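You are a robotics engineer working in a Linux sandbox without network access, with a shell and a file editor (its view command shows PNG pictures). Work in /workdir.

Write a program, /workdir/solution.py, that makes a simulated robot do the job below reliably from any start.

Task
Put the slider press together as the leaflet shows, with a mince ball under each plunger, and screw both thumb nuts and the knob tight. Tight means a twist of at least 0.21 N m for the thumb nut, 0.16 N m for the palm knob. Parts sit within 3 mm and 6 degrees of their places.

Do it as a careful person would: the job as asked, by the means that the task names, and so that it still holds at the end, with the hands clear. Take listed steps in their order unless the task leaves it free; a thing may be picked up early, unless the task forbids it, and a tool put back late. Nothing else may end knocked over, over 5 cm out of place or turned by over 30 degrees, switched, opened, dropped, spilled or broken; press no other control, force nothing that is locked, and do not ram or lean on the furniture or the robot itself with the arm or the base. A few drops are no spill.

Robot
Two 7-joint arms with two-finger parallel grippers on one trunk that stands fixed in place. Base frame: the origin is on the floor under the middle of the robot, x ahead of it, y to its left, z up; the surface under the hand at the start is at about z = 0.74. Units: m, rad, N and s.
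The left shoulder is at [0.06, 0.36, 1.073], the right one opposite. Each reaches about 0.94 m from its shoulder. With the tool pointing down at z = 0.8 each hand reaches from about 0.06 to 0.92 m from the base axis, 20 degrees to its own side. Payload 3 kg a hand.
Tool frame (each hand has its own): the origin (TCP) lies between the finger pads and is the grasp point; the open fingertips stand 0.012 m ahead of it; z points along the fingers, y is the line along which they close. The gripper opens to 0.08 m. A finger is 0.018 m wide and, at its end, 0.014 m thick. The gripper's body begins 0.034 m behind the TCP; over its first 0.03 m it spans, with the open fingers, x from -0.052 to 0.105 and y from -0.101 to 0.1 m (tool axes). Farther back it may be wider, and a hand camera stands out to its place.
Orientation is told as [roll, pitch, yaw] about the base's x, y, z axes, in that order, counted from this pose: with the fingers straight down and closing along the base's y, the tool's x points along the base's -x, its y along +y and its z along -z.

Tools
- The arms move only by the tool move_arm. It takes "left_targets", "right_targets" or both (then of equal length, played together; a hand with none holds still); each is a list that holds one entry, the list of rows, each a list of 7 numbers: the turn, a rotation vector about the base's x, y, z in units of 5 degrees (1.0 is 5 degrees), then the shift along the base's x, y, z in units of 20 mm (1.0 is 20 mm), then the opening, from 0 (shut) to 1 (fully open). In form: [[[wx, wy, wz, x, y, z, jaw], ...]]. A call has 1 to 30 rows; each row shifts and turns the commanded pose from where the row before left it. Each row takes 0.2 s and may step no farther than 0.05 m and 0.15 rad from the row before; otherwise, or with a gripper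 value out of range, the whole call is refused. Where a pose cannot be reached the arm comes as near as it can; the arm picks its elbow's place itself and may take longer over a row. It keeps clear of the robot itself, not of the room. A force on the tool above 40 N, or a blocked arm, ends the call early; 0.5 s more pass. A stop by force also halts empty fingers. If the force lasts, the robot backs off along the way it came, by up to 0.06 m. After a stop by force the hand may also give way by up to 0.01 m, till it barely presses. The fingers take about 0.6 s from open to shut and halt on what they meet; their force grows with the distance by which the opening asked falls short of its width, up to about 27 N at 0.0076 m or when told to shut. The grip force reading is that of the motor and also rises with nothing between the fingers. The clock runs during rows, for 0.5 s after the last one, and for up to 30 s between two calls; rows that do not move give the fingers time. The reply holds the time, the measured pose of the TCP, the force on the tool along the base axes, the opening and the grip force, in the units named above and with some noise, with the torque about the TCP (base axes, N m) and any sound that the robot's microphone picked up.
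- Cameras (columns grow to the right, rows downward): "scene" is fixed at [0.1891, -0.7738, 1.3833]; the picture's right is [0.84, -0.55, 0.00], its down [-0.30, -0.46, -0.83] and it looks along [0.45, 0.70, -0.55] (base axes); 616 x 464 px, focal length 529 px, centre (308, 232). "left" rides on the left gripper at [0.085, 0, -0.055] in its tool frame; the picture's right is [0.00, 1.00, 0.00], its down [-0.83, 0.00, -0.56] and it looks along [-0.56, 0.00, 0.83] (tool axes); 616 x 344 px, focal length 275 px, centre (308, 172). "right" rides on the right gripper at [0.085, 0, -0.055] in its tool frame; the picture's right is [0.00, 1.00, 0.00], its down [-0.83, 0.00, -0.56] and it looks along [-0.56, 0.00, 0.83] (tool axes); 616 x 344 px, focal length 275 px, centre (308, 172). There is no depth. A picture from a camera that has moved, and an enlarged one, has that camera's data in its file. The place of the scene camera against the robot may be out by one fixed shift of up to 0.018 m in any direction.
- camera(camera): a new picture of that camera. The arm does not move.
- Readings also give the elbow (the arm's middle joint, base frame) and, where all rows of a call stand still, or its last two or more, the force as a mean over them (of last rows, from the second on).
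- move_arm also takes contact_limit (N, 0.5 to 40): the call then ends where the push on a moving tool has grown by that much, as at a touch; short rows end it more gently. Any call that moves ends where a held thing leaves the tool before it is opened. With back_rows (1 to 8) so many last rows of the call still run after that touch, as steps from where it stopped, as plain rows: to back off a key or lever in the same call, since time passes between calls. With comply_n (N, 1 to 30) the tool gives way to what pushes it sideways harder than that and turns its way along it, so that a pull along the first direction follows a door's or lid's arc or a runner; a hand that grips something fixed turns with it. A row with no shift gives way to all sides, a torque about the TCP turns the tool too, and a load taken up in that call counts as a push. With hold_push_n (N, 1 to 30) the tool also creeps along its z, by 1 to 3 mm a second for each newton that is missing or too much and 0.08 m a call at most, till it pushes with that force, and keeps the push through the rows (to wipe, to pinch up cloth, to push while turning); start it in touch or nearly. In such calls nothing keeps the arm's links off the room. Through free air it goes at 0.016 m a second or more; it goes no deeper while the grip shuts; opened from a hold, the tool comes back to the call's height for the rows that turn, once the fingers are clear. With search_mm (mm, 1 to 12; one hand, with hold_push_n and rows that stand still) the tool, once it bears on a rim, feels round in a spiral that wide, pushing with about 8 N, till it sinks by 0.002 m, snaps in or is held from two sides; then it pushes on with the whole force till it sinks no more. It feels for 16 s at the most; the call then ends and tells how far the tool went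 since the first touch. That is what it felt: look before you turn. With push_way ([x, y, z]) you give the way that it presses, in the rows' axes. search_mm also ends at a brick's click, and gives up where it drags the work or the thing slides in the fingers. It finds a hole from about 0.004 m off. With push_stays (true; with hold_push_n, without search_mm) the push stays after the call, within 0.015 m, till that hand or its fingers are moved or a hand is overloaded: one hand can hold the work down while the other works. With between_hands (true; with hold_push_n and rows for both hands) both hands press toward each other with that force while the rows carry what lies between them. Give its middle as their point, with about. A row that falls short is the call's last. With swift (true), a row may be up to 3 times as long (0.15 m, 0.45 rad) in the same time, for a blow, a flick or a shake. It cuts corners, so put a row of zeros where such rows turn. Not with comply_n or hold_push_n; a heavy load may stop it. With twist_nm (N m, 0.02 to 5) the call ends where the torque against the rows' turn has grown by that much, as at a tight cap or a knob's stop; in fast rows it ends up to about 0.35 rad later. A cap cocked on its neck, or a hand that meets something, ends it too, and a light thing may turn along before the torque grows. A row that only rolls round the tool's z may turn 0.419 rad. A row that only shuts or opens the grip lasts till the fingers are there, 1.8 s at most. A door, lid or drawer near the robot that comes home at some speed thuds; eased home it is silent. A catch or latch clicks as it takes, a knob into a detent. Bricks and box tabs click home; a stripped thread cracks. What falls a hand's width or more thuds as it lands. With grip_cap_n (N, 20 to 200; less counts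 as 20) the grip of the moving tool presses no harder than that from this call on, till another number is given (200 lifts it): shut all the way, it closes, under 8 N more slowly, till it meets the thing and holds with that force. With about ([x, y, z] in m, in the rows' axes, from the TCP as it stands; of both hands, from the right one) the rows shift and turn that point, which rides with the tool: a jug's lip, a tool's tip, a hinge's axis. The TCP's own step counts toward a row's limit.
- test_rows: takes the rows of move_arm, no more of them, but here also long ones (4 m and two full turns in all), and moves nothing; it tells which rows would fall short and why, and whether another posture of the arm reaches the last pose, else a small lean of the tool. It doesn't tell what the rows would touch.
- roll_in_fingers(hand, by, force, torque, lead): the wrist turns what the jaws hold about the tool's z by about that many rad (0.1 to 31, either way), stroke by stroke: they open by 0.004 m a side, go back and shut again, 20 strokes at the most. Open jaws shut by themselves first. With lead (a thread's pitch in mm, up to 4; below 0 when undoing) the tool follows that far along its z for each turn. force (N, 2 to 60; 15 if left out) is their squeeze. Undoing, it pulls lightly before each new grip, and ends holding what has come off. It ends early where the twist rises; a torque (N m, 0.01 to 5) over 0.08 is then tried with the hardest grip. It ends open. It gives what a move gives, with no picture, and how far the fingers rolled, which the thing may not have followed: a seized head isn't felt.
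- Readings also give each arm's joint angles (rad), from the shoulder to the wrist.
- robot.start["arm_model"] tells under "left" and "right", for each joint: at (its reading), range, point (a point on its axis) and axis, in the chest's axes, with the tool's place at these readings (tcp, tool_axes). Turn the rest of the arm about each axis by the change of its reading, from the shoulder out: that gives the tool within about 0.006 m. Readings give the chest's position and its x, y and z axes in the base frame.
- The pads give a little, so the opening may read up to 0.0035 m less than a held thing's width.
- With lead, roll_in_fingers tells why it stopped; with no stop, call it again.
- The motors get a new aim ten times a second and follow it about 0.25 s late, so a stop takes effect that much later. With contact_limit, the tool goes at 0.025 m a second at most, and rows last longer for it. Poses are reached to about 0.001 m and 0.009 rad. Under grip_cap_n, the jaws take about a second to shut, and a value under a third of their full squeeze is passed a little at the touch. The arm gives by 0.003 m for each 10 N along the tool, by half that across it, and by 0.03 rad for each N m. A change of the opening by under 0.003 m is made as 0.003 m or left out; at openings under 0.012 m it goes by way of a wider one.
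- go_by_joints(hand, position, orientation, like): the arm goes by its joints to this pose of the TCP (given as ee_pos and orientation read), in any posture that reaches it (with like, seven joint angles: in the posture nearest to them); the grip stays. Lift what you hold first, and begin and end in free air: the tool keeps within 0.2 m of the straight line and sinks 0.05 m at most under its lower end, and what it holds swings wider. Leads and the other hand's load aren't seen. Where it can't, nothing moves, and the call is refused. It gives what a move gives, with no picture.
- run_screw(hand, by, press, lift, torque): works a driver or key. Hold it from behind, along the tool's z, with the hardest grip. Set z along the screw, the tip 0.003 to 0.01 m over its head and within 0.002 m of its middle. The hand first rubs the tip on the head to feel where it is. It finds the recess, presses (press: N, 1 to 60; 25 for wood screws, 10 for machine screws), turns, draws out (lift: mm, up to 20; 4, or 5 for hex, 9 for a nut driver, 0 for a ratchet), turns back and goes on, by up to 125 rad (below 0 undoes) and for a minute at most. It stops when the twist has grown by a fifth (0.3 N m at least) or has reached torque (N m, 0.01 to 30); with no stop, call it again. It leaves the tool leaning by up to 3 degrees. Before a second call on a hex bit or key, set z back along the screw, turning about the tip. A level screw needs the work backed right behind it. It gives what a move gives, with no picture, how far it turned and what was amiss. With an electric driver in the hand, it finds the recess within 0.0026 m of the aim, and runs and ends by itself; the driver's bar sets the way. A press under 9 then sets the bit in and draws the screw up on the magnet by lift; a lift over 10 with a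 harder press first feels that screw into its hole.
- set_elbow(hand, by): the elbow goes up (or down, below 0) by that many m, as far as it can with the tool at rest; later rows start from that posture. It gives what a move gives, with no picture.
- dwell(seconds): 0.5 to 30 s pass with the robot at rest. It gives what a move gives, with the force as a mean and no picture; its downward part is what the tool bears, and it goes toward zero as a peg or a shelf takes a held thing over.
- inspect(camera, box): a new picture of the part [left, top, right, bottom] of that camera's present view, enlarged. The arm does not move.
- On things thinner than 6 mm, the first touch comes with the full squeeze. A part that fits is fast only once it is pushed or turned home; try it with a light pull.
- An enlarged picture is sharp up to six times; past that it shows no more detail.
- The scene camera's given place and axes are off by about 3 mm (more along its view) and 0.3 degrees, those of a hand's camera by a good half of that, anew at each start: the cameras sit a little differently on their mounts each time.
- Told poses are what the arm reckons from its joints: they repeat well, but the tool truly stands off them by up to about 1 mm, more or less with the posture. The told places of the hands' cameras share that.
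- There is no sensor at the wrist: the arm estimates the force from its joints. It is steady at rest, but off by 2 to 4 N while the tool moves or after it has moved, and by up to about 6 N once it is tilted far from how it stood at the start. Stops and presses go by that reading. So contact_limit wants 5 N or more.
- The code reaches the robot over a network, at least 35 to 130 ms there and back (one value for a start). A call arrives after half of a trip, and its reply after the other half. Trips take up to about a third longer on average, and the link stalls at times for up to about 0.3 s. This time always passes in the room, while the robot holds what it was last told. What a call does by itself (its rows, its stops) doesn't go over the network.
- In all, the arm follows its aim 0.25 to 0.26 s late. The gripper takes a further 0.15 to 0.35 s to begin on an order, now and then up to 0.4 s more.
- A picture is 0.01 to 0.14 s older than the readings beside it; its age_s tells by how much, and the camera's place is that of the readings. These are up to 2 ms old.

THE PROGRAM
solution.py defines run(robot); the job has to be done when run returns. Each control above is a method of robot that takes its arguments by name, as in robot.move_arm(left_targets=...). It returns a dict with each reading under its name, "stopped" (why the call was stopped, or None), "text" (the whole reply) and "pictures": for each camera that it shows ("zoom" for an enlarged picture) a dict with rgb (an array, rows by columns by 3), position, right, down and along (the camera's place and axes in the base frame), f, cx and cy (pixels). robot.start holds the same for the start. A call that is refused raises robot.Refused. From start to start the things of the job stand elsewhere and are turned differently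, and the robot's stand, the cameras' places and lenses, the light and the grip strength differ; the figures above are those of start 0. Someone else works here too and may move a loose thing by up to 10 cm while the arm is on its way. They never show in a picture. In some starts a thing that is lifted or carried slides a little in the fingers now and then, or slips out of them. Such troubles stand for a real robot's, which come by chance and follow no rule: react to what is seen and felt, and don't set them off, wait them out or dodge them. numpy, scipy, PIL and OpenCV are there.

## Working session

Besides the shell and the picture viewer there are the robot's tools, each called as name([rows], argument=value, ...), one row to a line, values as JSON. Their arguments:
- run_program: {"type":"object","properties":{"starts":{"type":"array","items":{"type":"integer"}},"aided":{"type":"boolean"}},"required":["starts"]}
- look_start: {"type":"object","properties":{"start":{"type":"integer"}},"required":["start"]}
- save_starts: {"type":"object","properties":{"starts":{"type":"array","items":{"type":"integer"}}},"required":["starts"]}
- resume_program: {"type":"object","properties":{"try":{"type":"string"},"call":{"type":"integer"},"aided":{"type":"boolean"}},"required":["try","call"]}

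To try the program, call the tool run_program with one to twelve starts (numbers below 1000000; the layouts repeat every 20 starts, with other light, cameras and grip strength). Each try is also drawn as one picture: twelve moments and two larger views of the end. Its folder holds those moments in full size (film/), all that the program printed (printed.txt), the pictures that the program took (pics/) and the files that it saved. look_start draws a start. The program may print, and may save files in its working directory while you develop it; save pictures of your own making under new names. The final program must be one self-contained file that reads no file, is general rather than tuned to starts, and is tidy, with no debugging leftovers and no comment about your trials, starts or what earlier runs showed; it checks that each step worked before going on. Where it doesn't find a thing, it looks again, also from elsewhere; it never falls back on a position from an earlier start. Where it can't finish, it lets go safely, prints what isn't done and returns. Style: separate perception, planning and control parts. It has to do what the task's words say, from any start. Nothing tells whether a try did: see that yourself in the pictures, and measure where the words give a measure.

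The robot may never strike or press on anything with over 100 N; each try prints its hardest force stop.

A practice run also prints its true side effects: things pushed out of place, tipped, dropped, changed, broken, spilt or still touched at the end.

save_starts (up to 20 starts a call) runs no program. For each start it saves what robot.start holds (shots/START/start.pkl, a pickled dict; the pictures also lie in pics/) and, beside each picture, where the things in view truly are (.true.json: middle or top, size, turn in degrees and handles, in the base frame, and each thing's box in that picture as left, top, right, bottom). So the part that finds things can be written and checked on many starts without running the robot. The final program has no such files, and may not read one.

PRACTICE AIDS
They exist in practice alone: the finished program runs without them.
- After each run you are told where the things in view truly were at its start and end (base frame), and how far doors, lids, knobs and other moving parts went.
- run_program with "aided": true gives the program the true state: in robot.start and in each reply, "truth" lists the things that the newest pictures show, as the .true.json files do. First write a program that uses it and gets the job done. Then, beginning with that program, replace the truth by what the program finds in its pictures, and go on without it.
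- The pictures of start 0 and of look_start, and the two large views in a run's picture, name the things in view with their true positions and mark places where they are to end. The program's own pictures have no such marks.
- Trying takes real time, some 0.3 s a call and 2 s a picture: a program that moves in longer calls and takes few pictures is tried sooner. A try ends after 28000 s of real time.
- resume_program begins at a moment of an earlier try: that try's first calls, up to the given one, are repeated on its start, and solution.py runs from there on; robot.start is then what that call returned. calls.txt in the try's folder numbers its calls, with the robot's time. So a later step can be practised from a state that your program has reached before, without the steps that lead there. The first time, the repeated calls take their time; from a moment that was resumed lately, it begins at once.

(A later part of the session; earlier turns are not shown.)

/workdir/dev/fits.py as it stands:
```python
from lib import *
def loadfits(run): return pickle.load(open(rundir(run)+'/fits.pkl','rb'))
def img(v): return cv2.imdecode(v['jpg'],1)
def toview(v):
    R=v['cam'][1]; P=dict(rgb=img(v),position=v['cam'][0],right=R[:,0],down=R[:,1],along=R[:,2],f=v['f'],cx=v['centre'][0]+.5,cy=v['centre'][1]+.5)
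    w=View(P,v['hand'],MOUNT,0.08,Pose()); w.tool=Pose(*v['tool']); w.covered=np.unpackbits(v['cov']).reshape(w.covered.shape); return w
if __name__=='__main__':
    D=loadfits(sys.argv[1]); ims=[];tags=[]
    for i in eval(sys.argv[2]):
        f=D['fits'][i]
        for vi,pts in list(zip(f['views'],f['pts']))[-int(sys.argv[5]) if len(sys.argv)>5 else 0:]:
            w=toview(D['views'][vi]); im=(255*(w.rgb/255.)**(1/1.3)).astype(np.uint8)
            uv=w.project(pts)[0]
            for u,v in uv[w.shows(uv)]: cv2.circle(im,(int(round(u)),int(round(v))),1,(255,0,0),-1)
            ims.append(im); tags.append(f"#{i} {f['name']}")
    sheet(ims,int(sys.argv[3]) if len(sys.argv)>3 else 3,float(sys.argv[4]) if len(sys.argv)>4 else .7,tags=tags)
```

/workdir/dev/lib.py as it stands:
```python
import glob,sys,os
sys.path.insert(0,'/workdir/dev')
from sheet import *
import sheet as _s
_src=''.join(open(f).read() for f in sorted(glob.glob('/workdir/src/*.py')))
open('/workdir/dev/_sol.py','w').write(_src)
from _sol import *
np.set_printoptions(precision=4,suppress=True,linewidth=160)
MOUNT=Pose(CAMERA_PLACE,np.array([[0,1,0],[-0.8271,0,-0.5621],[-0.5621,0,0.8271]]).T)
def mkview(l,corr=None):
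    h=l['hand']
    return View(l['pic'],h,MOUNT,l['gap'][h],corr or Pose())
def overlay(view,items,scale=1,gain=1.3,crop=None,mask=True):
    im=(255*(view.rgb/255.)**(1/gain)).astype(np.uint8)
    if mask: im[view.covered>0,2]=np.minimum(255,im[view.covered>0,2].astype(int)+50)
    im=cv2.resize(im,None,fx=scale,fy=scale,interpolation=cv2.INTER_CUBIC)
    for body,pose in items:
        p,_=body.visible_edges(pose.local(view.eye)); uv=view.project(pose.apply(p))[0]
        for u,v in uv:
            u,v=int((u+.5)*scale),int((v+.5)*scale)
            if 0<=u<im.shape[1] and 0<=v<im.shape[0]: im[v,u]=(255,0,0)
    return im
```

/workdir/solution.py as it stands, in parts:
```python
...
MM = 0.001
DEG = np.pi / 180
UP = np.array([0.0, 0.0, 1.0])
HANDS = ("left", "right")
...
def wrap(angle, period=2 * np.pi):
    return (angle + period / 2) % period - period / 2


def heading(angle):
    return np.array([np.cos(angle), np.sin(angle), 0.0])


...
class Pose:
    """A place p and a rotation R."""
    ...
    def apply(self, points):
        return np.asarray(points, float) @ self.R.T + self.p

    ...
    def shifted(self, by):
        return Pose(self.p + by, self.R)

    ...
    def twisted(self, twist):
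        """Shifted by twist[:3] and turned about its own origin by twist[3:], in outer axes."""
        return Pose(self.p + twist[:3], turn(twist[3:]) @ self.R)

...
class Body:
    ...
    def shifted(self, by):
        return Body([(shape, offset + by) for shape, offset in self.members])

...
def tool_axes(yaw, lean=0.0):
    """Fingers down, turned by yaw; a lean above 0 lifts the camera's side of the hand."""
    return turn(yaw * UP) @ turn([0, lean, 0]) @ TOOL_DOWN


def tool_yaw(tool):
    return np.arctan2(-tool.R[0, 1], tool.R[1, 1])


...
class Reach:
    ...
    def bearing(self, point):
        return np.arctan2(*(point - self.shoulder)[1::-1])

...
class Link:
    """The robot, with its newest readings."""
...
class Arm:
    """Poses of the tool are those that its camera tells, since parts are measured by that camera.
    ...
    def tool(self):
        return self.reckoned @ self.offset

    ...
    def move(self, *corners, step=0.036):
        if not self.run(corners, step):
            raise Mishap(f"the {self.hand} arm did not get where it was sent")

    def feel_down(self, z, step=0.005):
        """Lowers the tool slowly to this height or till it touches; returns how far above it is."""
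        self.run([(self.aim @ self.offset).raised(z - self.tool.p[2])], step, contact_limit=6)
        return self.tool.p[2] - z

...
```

```bash
cd /workdir && head -48 runs/009_start0/trace.txt | cut -c1-170; echo ...; grep -E "TAKE|SEATED|ASTRAY|SLID|MISHAP|TEST|elbow|SURVEY|PUTDOWN" runs/009_start0/trace.txt | cut -c1-330 | head -50
```

```text
[10 10]     elbow out [-104.8 -390.2 1353.1] 0.059
[11 11]     set_ r [ 334.9 -419.7  350.4] F [0.7 0.5 0.6] Tz0.01 gap80.0 gf0 
[42 58] SURVEY base [582.3 -89.3 740. ] -89.7 missing {} []
[42 58] TAKE disc left [408.4 420.6 740. ] yaw7 lean0
[45 77]     fit#0 part disc sup0.84 n348 d [0.2 0.6 1.5] rot [0. 0. 0.]
[47 80]     move l [408.4 422.9  16. ] F [ 0.7 -0.6  0.2] Tz-0.01 gap66.9 gf0 
[47 80]     feel short0.2 drift [  0.2  -0.1 -19.4]
[48 80]     fit#1 part disc sup0.82 n659 d [-0.1  0.   0.1] rot [0. 0. 0.]
[49 82]     move l [408.2 423.   16. ] F [ 0.8 -0.5  0.2] Tz0.00 gap51.5 gf27 
[50 82]     fit#2 held disc sup0.72 n193 d [-0.   0.3 -0. ] rot [0.1 0.  0. ]
[50 82]     fit#3 held disc sup0.72 n198 d [ 0.2 -0.  -0.2] rot [-0.   0.3  0. ]
[51 83] INSERT disc 0.0
[56 90]     fit#4 mark  sup0.81 n2075 d [-1.1  0.3  1.1] rot [ 0.  -0.  -0.3]
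[57 90]     fit#5 held disc sup0.70 n196 d [ 0.  0. -0.] rot [ 0.  -0.1 -0. ]
[61 94]     lineup 4 [0.1 0.  4.1] [-0.1  0.1 -0.3] yaw-45
[62 96]     move l [583.2 -88.2  33.7] F [ 0.1 -1.1  1.4] Tz-0.14 gap51.5 gf28 
[62 96]     feel short-0.3 drift [  0.    0.6 -11.4]
[63 97]     move l [583.2 -88.2  33.7] F [ 0.2 -1.1  0.6] Tz-0.14 gap60.5 gf0 
[65 98]     fit#6 part disc sup0.84 n348 d [0.  0.1 0.4] rot [ 0.1 -0.7  0. ]
[65 98]     SEATED disc [-0.2  0.  -0.4] tilt0.7 true-[-1.3  0.8  1.1] tilt0
[65 98] TAKE disc left [423.1 309.  740. ] yaw-7 lean0
[68 105]     fit#7 part disc sup0.81 n348 d [0.1 0.8 1.5] rot [0. 0. 0.]
[70 108]     move l [423.4 310.6  16.4] F [ 1.3 -0.6  0.3] Tz-0.13 gap66.6 gf0 
[70 108]     feel short0.3 drift [ -0.4  -0.2 -19. ]
[71 108]     fit#8 part disc sup0.80 n663 d [-0.  0. -0.] rot [0. 0. 0.]
[73 110]     lineup 2 [ 0.1 -0.3 -0.7] [ 0.   0.2 -0. ] yaw-7
[74 111]     move l [422.4 310.9  14.7] F [ 0.9 -0.6  0.4] Tz-0.19 gap51.2 gf27 
[75 111]     fit#9 held disc sup0.57 n185 d [-0.2 -0.6 -0.3] rot [ 0.3 -0.   0. ]
[75 111]     fit#10 held disc sup0.57 n190 d [ 0.2  0.  -0.1] rot [ 0.   0.2 -0. ]
[76 112] INSERT disc -0.08
[81 119]     fit#11 mark  sup0.78 n1312 d [0.1 0.2 0.1] rot [-0.  -0.   0.1]
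[82 119]     fit#12 held disc sup0.73 n188 d [-0.2  0.   0.2] rot [-0.1 -0.3  0. ]
[88 124]     lineup 6 [-0.5  0.2  0.4] [ 0.1 -0.   0.1] yaw-60
[89 125]     move l [581.8  -7.   33.2] F [ 0.6 -0.7  3.4] Tz-0.22 gap51.2 gf27 
[89 125]     feel short1.3 drift [ 0.5  0.4 -6.2]
[90 127]     move l [581.7  -7.   33.1] F [ 1.3 -0.8 -0.3] Tz-0.19 gap61.1 gf0 
[92 128]     fit#13 part disc sup0.85 n349 d [0.3 0.1 0.4] rot [-0.4 -0.4 -0. ]
[92 128]     SEATED disc [-0.3 -0.1 -0.4] tilt0.6 true-[-0.8  1.6  1.2] tilt0
[92 128] TAKE disc right [ 369.7 -113.6  740. ] yaw38 lean0
[93 135]     elbow out [-144.1  455.2 1309.9] 0.109
[94 136]     set_ l [328.3 379.9 407.6] F [ 0.7 -0.7  0.4] Tz-0.14 gap61.1 gf0 
[96 141]     elbow out [ 201.  -317.1 1363.9] 0.055
[97 142]     set_ r [ 369.1 -112.4   67.5] F [-0.8  0.4  0.9] Tz0.16 gap66.9 gf0 
[98 142]     fit#14 part disc sup0.79 n343 d [ 0.3 -0.1  1.4] rot [0. 0. 0.]
[100 146]     move r [ 368.9 -113.4   16.5] F [ 1.1 -1.   0.5] Tz-0.03 gap66.9 gf0 
[100 146]     feel short1.1 drift [ -0.7   0.1 -19.5]
[101 146]     fit#15 part disc sup0.78 n656 d [ 0.1 -0.  -0.2] rot [0. 0. 0.]
[103 148]     lineup 2 [ 0.2 -0.3 -0.2] [0.  0.2 0.1] yaw38
...
[10 10]     elbow out [-104.8 -390.2 1353.1] 0.059
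[42 58] SURVEY base [582.3 -89.3 740. ] -89.7 missing {} []
[42 58] TAKE disc left [408.4 420.6 740. ] yaw7 lean0
[65 98]     SEATED disc [-0.2  0.  -0.4] tilt0.7 true-[-1.3  0.8  1.1] tilt0
[65 98] TAKE disc left [423.1 309.  740. ] yaw-7 lean0
[92 128]     SEATED disc [-0.3 -0.1 -0.4] tilt0.6 true-[-0.8  1.6  1.2] tilt0
[92 128] TAKE disc right [ 369.7 -113.6  740. ] yaw38 lean0
[93 135]     elbow out [-144.1  455.2 1309.9] 0.109
[96 141]     elbow out [ 201.  -317.1 1363.9] 0.055
[108 154]     elbow out [ 246.  -369.9 1342.1] 0.073
[121 166]     SEATED disc [-0.7  0.1 -0.2] tilt0.3 true-[0.7 1.2 1. ] tilt0
[121 166] TAKE bar left [452.2 -42.5 740. ] yaw-86 lean0
[131 184] PUTDOWN bar [450. 290. 740.]
[139 194] TAKE ring left [754.7 252.1 740. ] yaw-7 lean0
[160 217]     SEATED ring [ 0.2 -0.2 -0.4] tilt0.4 true-[-0.5  1.3  1. ] tilt0
[160 217] TAKE ring left [614.1 139.  740. ] yaw-52 lean0
[184 243]     SEATED ring [-0.5  0.8  0.2] tilt0.4 true-[-0.6  1.6  1.5] tilt0
[184 243] TAKE ring right [700.9 -91.9 740. ] yaw22 lean0
[185 249]     elbow out [-145.  453. 1310.] 0.109
[188 256]     elbow out [ 336.8 -331.1 1244. ] 0.080
[208 276]     SEATED ring [-0.3 -0.3 -0. ] tilt0.3 true-[-0.   0.2  1.2] tilt0
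[208 276] TAKE ball right [ 393.5 -319.9  740. ] yaw7 lean0
[235 303]     SEATED ball [ 0.  0. -0.] tilt0.0 true-[-1.3 -0.4  1.2] tilt0
[235 303] TAKE ball right [ 707.2 -216.3  740. ] yaw30 lean0
[237 307]     elbow out [ 321.  -336.8 1267.9] 0.034
[252 321]     SLID [-1.5 -0.6 28.4] tilt0.1
[263 331]     SEATED ball [ 0.  0. -0.] tilt0.0 true-[1.  3.2 0.9] tilt0
[263 331] TAKE ball right [ 571.1 -451.7  747.2] yaw-7 lean0
[278 348]     SLID [-0.8  0.3 29.7] tilt0.3
[285 355]     SEATED ball [-0. -0. -0.] tilt0.0 true-[0.4 0.2 1. ] tilt0
[285 355] TAKE plunger left [638.4 252.8 740. ] yaw-7 lean0
[313 389]     SEATED plunger [-0.4 -0.6  2.1] tilt0.6 true-[-1.2  1.5  2. ] tilt0
[313 389] TAKE plunger left [665.6 376.8 740. ] yaw-0 lean0
[338 417]     SEATED plunger [ 0.5 -0.5  2.5] tilt0.4 true-[-0.9  0.   2.4] tilt0
[338 417] TAKE plunger right [688.  109.2 740. ] yaw52 lean0
[339 423]     elbow out [-148.   406.  1320.9] 0.061
[341 424]     TEST right hand would fall short: row 7, 8, 9 (row 7: the arm is stretched; short by 0.038 m and 0.052 rad; another posture of the arm reaches the last pose)
[341 424] MISHAP the right arm cannot follow its way
[348 433]     elbow out [ -43.1  389.  1382. ] 0.030
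[360 444]     elbow out [-151.   397.1 1319.9] 0.054
[361 445] SURVEY base [582.1 -89.  740. ] -89.8 missing {} []
[361 445] TAKE plunger right [687.8 109.6 740. ] yaw7 lean0
[362 445]     TEST right hand would fall short: row 7, 8, 9 (row 7: the arm is stretched; short by 0.038 m and 0.0 rad; another posture of the arm reaches the last pose)
[362 445] MISHAP the right arm cannot follow its way
[369 464]     elbow out [ -80.9  408.1 1364.1] 0.042
[382 476]     elbow out [-152.2  389.9 1320. ] 0.044
[383 477]     elbow out [-144.1 -353.  1327.9] 0.039
[384 478] SURVEY base [582.4 -89.4 740. ] -89.7 missing {} []
[384 478] TAKE plunger right [687.7 109.  740. ] yaw82 lean0
[385 478]     TEST right hand would fall short: row 7, 8, 9 (row 7: the arm is stretched; short by 0.037 m and 0.087 rad; another posture of the arm reaches the last pose)
```

```bash
cd /workdir && sed -n '/^\[208 276\] TAKE/,/^\[338/p' runs/009_start0/trace.txt | grep -E "fit#|INSERT|feel|lineup|gf[1-9]" | cut -c1-120 | cut -d' ' -f3- | sed 's/  */ /g' | head -70; python3 dev/fits.py 9 "[43,44,47,48,51,52,53,54,55]" 3 0.66 1
```

```text
 fit#48 part ball sup0.60 n166 d [-0.6 0.2 1.4] rot [0. 0. 0.]
 feel short0.0 drift [ 0.1 0.2 -34.9]
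 fit#49 part ball sup0.62 n342 d [-1. 0.1 1. ] rot [0. 0. 0.]
 lineup 2 [-0.1 0.1 -0.4] [-0.2 -0. -0.3] yaw7
 move r [ 395.4 -318.8 24.6] F [2. 0.3 2.4] Tz0.12 gap39.4 gf4 
 fit#50 held ball sup0.68 n118 d [-0.3 -0.8 -0.5] rot [-0. -0. 0.]
 fit#51 held ball sup0.70 n117 d [-0.4 0. 0.4] rot [0. 0.5 0. ]
INSERT ball 0.0
 fit#52 mark sup0.83 n876 d [ 0.4 -0.2 0.5] rot [0. 0. 0.]
 fit#53 held ball sup0.61 n114 d [-0. -0.2 -0.1] rot [ 0. 0.3 -0. ]
 lineup 6 [ 0.6 -0.3 -0.4] [-0. -0.1 0.2] yaw30
 move r [582.5 -88.5 97.9] F [-0.8 2.1 0.5] Tz0.16 gap39.4 gf4 
 feel short0.7 drift [ -0.6 0.2 -13.7]
 fit#54 part ball sup0.61 n158 d [-0. 0.1 0.1] rot [0. 0. 0.]
 feel short-0.4 drift [ -0.4 0.4 -34.9]
 fit#55 part ball sup0.69 n345 d [-0.6 -0.3 1.1] rot [0. 0. 0.]
 lineup 2 [-0.1 -0.3 0. ] [ 0. 0.2 -0.1] yaw30
 move r [ 707.7 -215.6 26.7] F [0.6 1. 1.9] Tz0.01 gap39.7 gf4 
 fit#56 held ball sup0.88 n116 d [-0. 0.4 -0. ] rot [-0. 0. -0.]
 fit#57 held ball sup0.83 n115 d [ 0.7 0.3 -0.5] rot [-0. 0.2 -0. ]
INSERT ball -0.08
 fit#58 mark sup0.78 n877 d [ 1.2 0.8 -0.3] rot [0. 0. 0.]
 fit#59 held ball sup0.74 n116 d [-1.1 -0.6 0.8] rot [-0. 0.1 0. ]
 fit#60 held ball sup0.75 n115 d [ 0. 0. -0.] rot [-0.1 -0. -0. ]
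 lineup 6 [ 0.2 0.2 -0.3] [ 0.2 -0. -0.1] yaw-60
 move r [582.6 -6.1 97.8] F [ 0.4 0.6 -0.7] Tz0.03 gap39.7 gf4 
 feel short0.5 drift [ 0.6 -0.4 -16.1]
 fit#61 part ball sup0.46 n168 d [-0.2 0.5 0.3] rot [0. 0. 0.]
 feel short-0.5 drift [ 0. -0.4 -35.6]
 fit#62 part ball sup0.42 n347 d [-0.5 -0.2 1.2] rot [0. 0. 0.]
 move r [ 571.4 -452. 33.6] F [ 0.7 1.5 -0.1] Tz0.10 gap39.7 gf5 
 fit#63 held ball sup0.67 n119 d [ 1. -0.9 1.4] rot [ 0. -0. -0.]
 fit#64 held ball sup0.66 n126 d [-0.6 0.5 0.5] rot [0. 0.7 0. ]
INSERT ball 0.08
 fit#65 mark sup0.81 n874 d [ 1. -0.3 0.2] rot [0. 0. 0.]
 fit#66 held ball sup0.75 n119 d [-1.2 0.6 0.9] rot [-0. 0.1 0. ]
 fit#67 held ball sup0.71 n122 d [ 0.2 0. -0.1] rot [-0. 0.4 -0. ]
 lineup 2 [-0.1 0.2 8.1] [-0.1 0.2 0.3] yaw60
 move r [ 582.7 -168.9 97.5] F [-1.5 2.2 -0.1] Tz0.14 gap39.7 gf5 
 feel short0.3 drift [ 0. 0.1 -26. ]
 fit#68 part plunger sup0.69 n441 d [1.2 0.7 0.4] rot [0. 0. 0.]
 feel short0.6 drift [ -0.5 -0.5 -26.6]
 fit#69 part plunger sup0.71 n799 d [-0.2 0.1 0.4] rot [0. 0. 0.]
 lineup 2 [-0.2 -0.6 0.3] [-0.1 0.1 0.2] yaw-7
 move l [637.7 255.5 33.8] F [0.3 0.2 0. ] Tz-0.17 gap17.9 gf27 
 fit#70 held plunger sup0.70 n239 d [0. 0.6 0. ] rot [-0. 0. 0.]
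 fit#71 held plunger sup0.68 n239 d [ 0.2 -0. -0.1] rot [ 0. 0.2 -0. ]
INSERT plunger 0.0
 fit#72 mark sup0.86 n727 d [-1.6 -0.4 0.5] rot [0. 0. 0.]
 fit#73 held plunger sup0.71 n237 d [-0.3 -0.1 -0.6] rot [ 0.3 -1.3 0. ]
 lineup 6 [-0.6 -0.6 0. ] [-0. 0.3 0.2] yaw-37
 move l [583.6 -89.4 104.7] F [-0.5 -0.6 1.1] Tz-0.21 gap17.9 gf27 
 feel short0.4 drift [ 1. 0.5 -15.1]
 fit#74 part plunger sup0.74 n391 d [ 0.6 -0.1 -2.1] rot [ 0.2 -0.6 0. ]
 fit#75 part plunger sup0.70 n441 d [0.9 0.5 0.5] rot [0. 0. 0.]
 feel short-0.5 drift [ -0.1 0. -28.5]
 fit#76 part plunger sup0.69 n794 d [-0.2 0.1 0.4] rot [0. 0. 0.]
 move l [664.8 379.8 33.6] F [-1.3 -1.3 0.4] Tz-0.26 gap17.9 gf28 
 fit#77 held plunger sup0.71 n239 d [0.1 1.1 0.1] rot [-0.1 0. 0. ]
 fit#78 held plunger sup0.72 n238 d [ 0.3 -0.1 -0.3] rot [ 0.1 -0.2 -0. ]
INSERT plunger -0.08
 fit#79 mark sup0.84 n741 d [1.1 0.9 0.5] rot [0. 0. 0.]
 fit#80 held plunger sup0.71 n237 d [-0.1 -0.1 0.1] rot [ 0.1 -0.1 -0. ]
 lineup 6 [-0.8 -0.2 -0.1] [ 0.2 -0. 0.1] yaw-60
 move l [582.2 -7.9 104.6] F [-0.6 -1.7 -0.7] Tz0.04 gap17.9 gf27 
 feel short0.6 drift [ 0.3 0.1 -14.8]
 fit#81 part plunger sup0.75 n396 d [-0.3 -0.6 -2.5] rot [-0.2 -0.4 0. ]
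```

View /workdir/v/a.png

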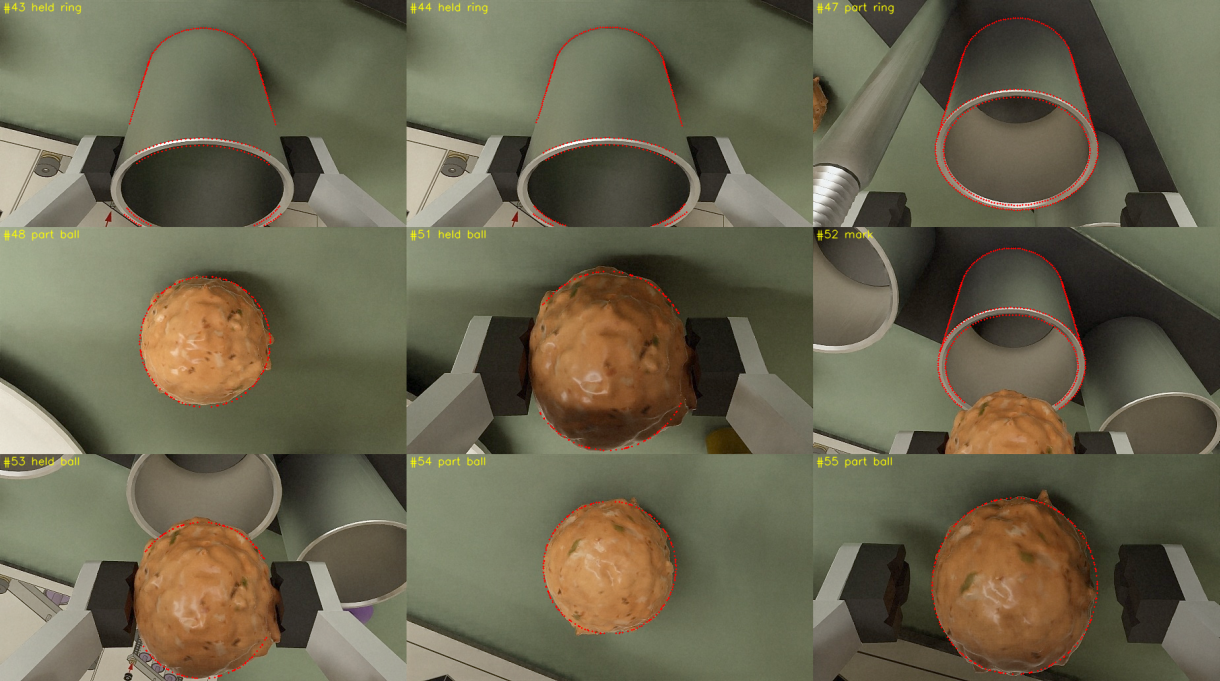

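```bash
cd /workdir && cat > dev/e6.py <<'E'

np.set_printoptions(precision=1, suppress=True, linewidth=200)
def run(robot):
    link=Link(robot); arms=[Arm(link,h) for h in HANDS]; f=open('trace.txt','w')
    for arm in arms:
        other=arms[1-arms.index(arm)]; other.move(other.reach.rest); s=arm.reach.side
        for x,y,z,yaw in ((0.5,0.1,0.93,-60),(0.62,-0.1,0.96,-30),(0.45,0.0,0.92,20)):
            pose=Pose([x,y*s,z],tool_axes(s*yaw*DEG)); foot=np.array([0,0,0.02])
            radial=heading(arm.reach.bearing(pose.p)); tang=np.cross(UP,radial)
            for name,run in (('diag',[*(2.5*MM*tang+8*MM*UP),0,0,1*DEG]),('diag2',[*(3*MM*tang+3*MM*radial+6*MM*UP),0,0,1.5*DEG]),('vert',[0,0,10*MM,0,0,0])):
                arm.move(pose.shifted([0.02,0.03,0.03])); bias=np.zeros(6); out=[]
                for k in range(4):
                    aim=pose.twisted(bias); arm.move(aim.twisted(np.array(run)),aim,step=0.015)
                    m=pose.apply(foot)-arm.tool.apply(foot); w=wrap(tool_yaw(pose)-tool_yaw(arm.tool))
                    out.append('(%.1f %.1f y%.2f)'%(m@radial/MM,m@tang/MM,w/DEG)); bias+=[*m,0,0,w]
                for d in (0.004,0.015):
                    arm.feel_down(z-d); m=pose.apply(foot)-arm.tool.apply(foot); out.append('| %.1f %.1f y%.2f'%(m@radial/MM,m@tang/MM,wrap(tool_yaw(pose)-tool_yaw(arm.tool))/DEG))
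                print(arm.hand[0],x,name,*out,file=f,flush=True)
E
cat src/*.py dev/e6.py > solution.py
```

```text
(no output)
```

run_program(starts=[0], aided=true)

```text
start 0: the program ran to its end; ended at 165 s after 128 calls; force stops 0; side effects: none; picture: runs/010_start0/film.png
truly, at the start (base frame, m): press base middle [0.583, -0.089, 0.817], turned -89.0 degrees; lifter disc middle [0.37, -0.113, 0.746], turned -137.0 degrees; mould ring middle [0.701, -0.091, 0.773], turned 113.0 degrees; mince ball middle [0.393, -0.319, 0.76], turned -161.0 degrees; plunger middle [0.638, 0.255, 0.761], turned -70.0 degrees; lifter disc middle [0.408, 0.423, 0.746], turned 173.0 degrees; mould ring middle [0.614, 0.141, 0.773], turned -178.0 degrees; mince ball middle [0.571, -0.452, 0.766], turned -55.0 degrees; plunger middle [0.687, 0.111, 0.761], turned 86.0 degrees; lifter disc middle [0.423, 0.311, 0.746], turned 36.0 degrees; mould ring middle [0.754, 0.254, 0.773], turned -163.0 degrees; mince ball middle [0.708, -0.216, 0.76], turned 104.0 degrees; plunger middle [0.665, 0.379, 0.761], turned -107.0 degrees; press bar middle [0.452, -0.042, 0.753], turned -86.0 degrees; press spring middle [0.759, -0.438, 0.789], turned -14.0 degrees; guide bush middle [0.47, -0.262, 0.75], turned -72.0 degrees
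truly, at the end (base frame, m): press base middle [0.583, -0.089, 0.817], turned -89.0 degrees; lifter disc middle [0.37, -0.113, 0.746], turned -137.0 degrees; mould ring middle [0.701, -0.091, 0.773], turned 113.0 degrees; mince ball middle [0.393, -0.319, 0.76], turned -161.0 degrees; plunger middle [0.638, 0.255, 0.761], turned -70.0 degrees; lifter disc middle [0.408, 0.423, 0.746], turned 173.0 degrees; mould ring middle [0.614, 0.141, 0.773], turned -178.0 degrees; mince ball middle [0.571, -0.452, 0.766], turned -55.0 degrees; plunger middle [0.687, 0.111, 0.761], turned 86.0 degrees; lifter disc middle [0.423, 0.311, 0.746], turned 36.0 degrees; mould ring middle [0.754, 0.254, 0.773], turned -163.0 degrees; mince ball middle [0.708, -0.216, 0.76], turned 104.0 degrees; plunger middle [0.665, 0.379, 0.761], turned -107.0 degrees; press bar middle [0.452, -0.042, 0.753], turned -86.0 degrees; press spring middle [0.759, -0.438, 0.789], turned -14.0 degrees; guide bush middle [0.47, -0.262, 0.75], turned -72.0 degrees
```

```bash
cd /workdir && cat runs/010_start0/trace.txt
```

```text
l 0.5 diag (-0.4 0.0 y-0.01) (-0.2 0.5 y0.10) (0.5 -0.5 y0.10) (0.3 0.6 y-0.07) | -0.1 0.3 y-0.07 | -0.1 0.2 y-0.07
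l 0.5 diag2 (-0.3 -0.3 y-0.01) (0.5 -0.1 y0.22) (0.1 0.3 y-0.13) (-0.5 0.2 y0.10) | -0.2 -0.1 y0.10 | -0.4 -0.0 y0.10
l 0.5 vert (-0.3 0.5 y0.10) (0.7 -0.5 y0.10) (-0.5 0.7 y0.10) (0.4 -0.5 y0.10) | -0.3 -0.5 y0.10 | -0.2 -0.7 y-0.41
l 0.62 diag (-0.7 0.2 y-0.09) (-0.6 0.3 y0.31) (1.2 -0.6 y-0.09) (-1.0 0.2 y-0.09) | -1.0 -0.3 y-0.09 | -0.3 0.1 y-0.09
l 0.62 diag2 (-0.4 0.0 y-0.03) (-0.7 0.4 y-0.03) (1.1 0.3 y0.31) (-1.2 -0.9 y-0.09) | -1.0 -1.0 y-0.09 | -0.7 -0.8 y-0.09
l 0.62 vert (-0.6 0.1 y-0.09) (0.6 0.6 y-0.09) (-0.4 -0.5 y0.42) (-0.2 -0.5 y-0.09) | -0.1 -0.5 y-0.09 | -0.4 -0.4 y-0.09
l 0.45 diag (-0.1 0.8 y-0.11) (-0.5 -0.3 y0.18) (0.3 -0.4 y0.00) (-0.2 -0.1 y0.00) | -0.0 -0.4 y0.00 | -0.4 -0.1 y0.00
l 0.45 diag2 (-0.1 -0.3 y0.00) (0.1 -0.0 y-0.11) (0.0 0.1 y0.12) (-0.5 0.2 y0.00) | -0.3 0.2 y0.00 | -0.6 0.2 y0.00
l 0.45 vert (-0.4 0.4 y0.00) (-0.2 -0.6 y0.00) (-0.1 0.6 y0.00) (0.1 -0.1 y0.00) | 0.3 -0.4 y0.00 | 0.1 -0.3 y0.00
r 0.5 diag (0.8 -0.5 y0.01) (-0.4 0.3 y0.01) (0.2 0.5 y-0.10) (-0.2 -0.9 y0.13) | -0.1 -0.6 y0.13 | -0.3 -0.7 y0.13
r 0.5 diag2 (0.6 -0.3 y-0.10) (0.2 -0.1 y0.01) (-0.1 -0.3 y0.18) (-0.0 0.4 y0.01) | -0.4 0.5 y0.01 | -0.3 0.3 y0.01
r 0.5 vert (0.3 -0.8 y0.01) (0.1 0.3 y0.01) (0.4 0.3 y0.01) (0.2 -0.1 y0.01) | 0.1 -0.2 y0.01 | 0.1 -0.3 y0.01
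r 0.62 diag (1.3 0.0 y-0.08) (-0.5 -0.6 y-0.08) (0.2 -0.1 y0.09) (-0.1 0.2 y0.09) | -0.3 0.3 y-0.02 | -0.7 0.3 y-0.02
r 0.62 diag2 (1.0 -0.1 y0.03) (-0.6 0.1 y0.09) (0.7 -0.5 y-0.31) (-0.5 0.5 y0.21) | -0.6 0.5 y0.21 | -0.8 0.8 y0.21
r 0.62 vert (0.9 -0.3 y0.21) (-0.6 -0.1 y-0.31) (0.4 0.1 y0.21) (-0.1 0.2 y-0.31) | 0.1 0.3 y-0.31 | -0.1 0.0 y-0.31
r 0.45 diag (-0.2 -0.2 y-0.12) (0.1 0.0 y-0.00) (0.2 0.4 y-0.00) (0.1 -0.5 y-0.00) | -0.1 -0.7 y-0.00 | -0.4 -0.5 y-0.00
r 0.45 diag2 (0.1 -0.1 y-0.00) (-0.6 -0.2 y0.11) (0.1 0.2 y-0.41) (0.3 -0.3 y0.57) | 0.4 0.1 y0.51 | 0.2 -0.0 y0.51
r 0.45 vert (0.4 -0.1 y-0.00) (-0.7 -0.6 y-0.00) (0.4 -0.1 y-0.00) (-0.1 -0.1 y-0.00) | 0.1 0.5 y-0.00 | -0.4 -0.2 y-0.00
```

```bash
cd /workdir && ls && wc -l src/*.py dev/trace.py && cat dev/build.sh
```

```text
dev
pics
runs
shots
solution.py
src
start0
v
  106 src/10_head.py
  212 src/20_shapes.py
   91 src/30_parts.py
  234 src/40_edges.py
  128 src/50_survey.py
  152 src/55_finding.py
  115 src/58_measuring.py
  185 src/60_planning.py
  218 src/62_choosing.py
  180 src/70_control.py
   50 src/75_looking.py
  206 src/80_handling.py
   77 src/90_job.py
   83 dev/trace.py
 2037 total
#!/bin/bash
cd /workdir; cat src/*.py dev/trace.py "$@" > solution.py; python3 -c "import ast;ast.parse(open('solution.py').read())" && wc -l solution.py
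```

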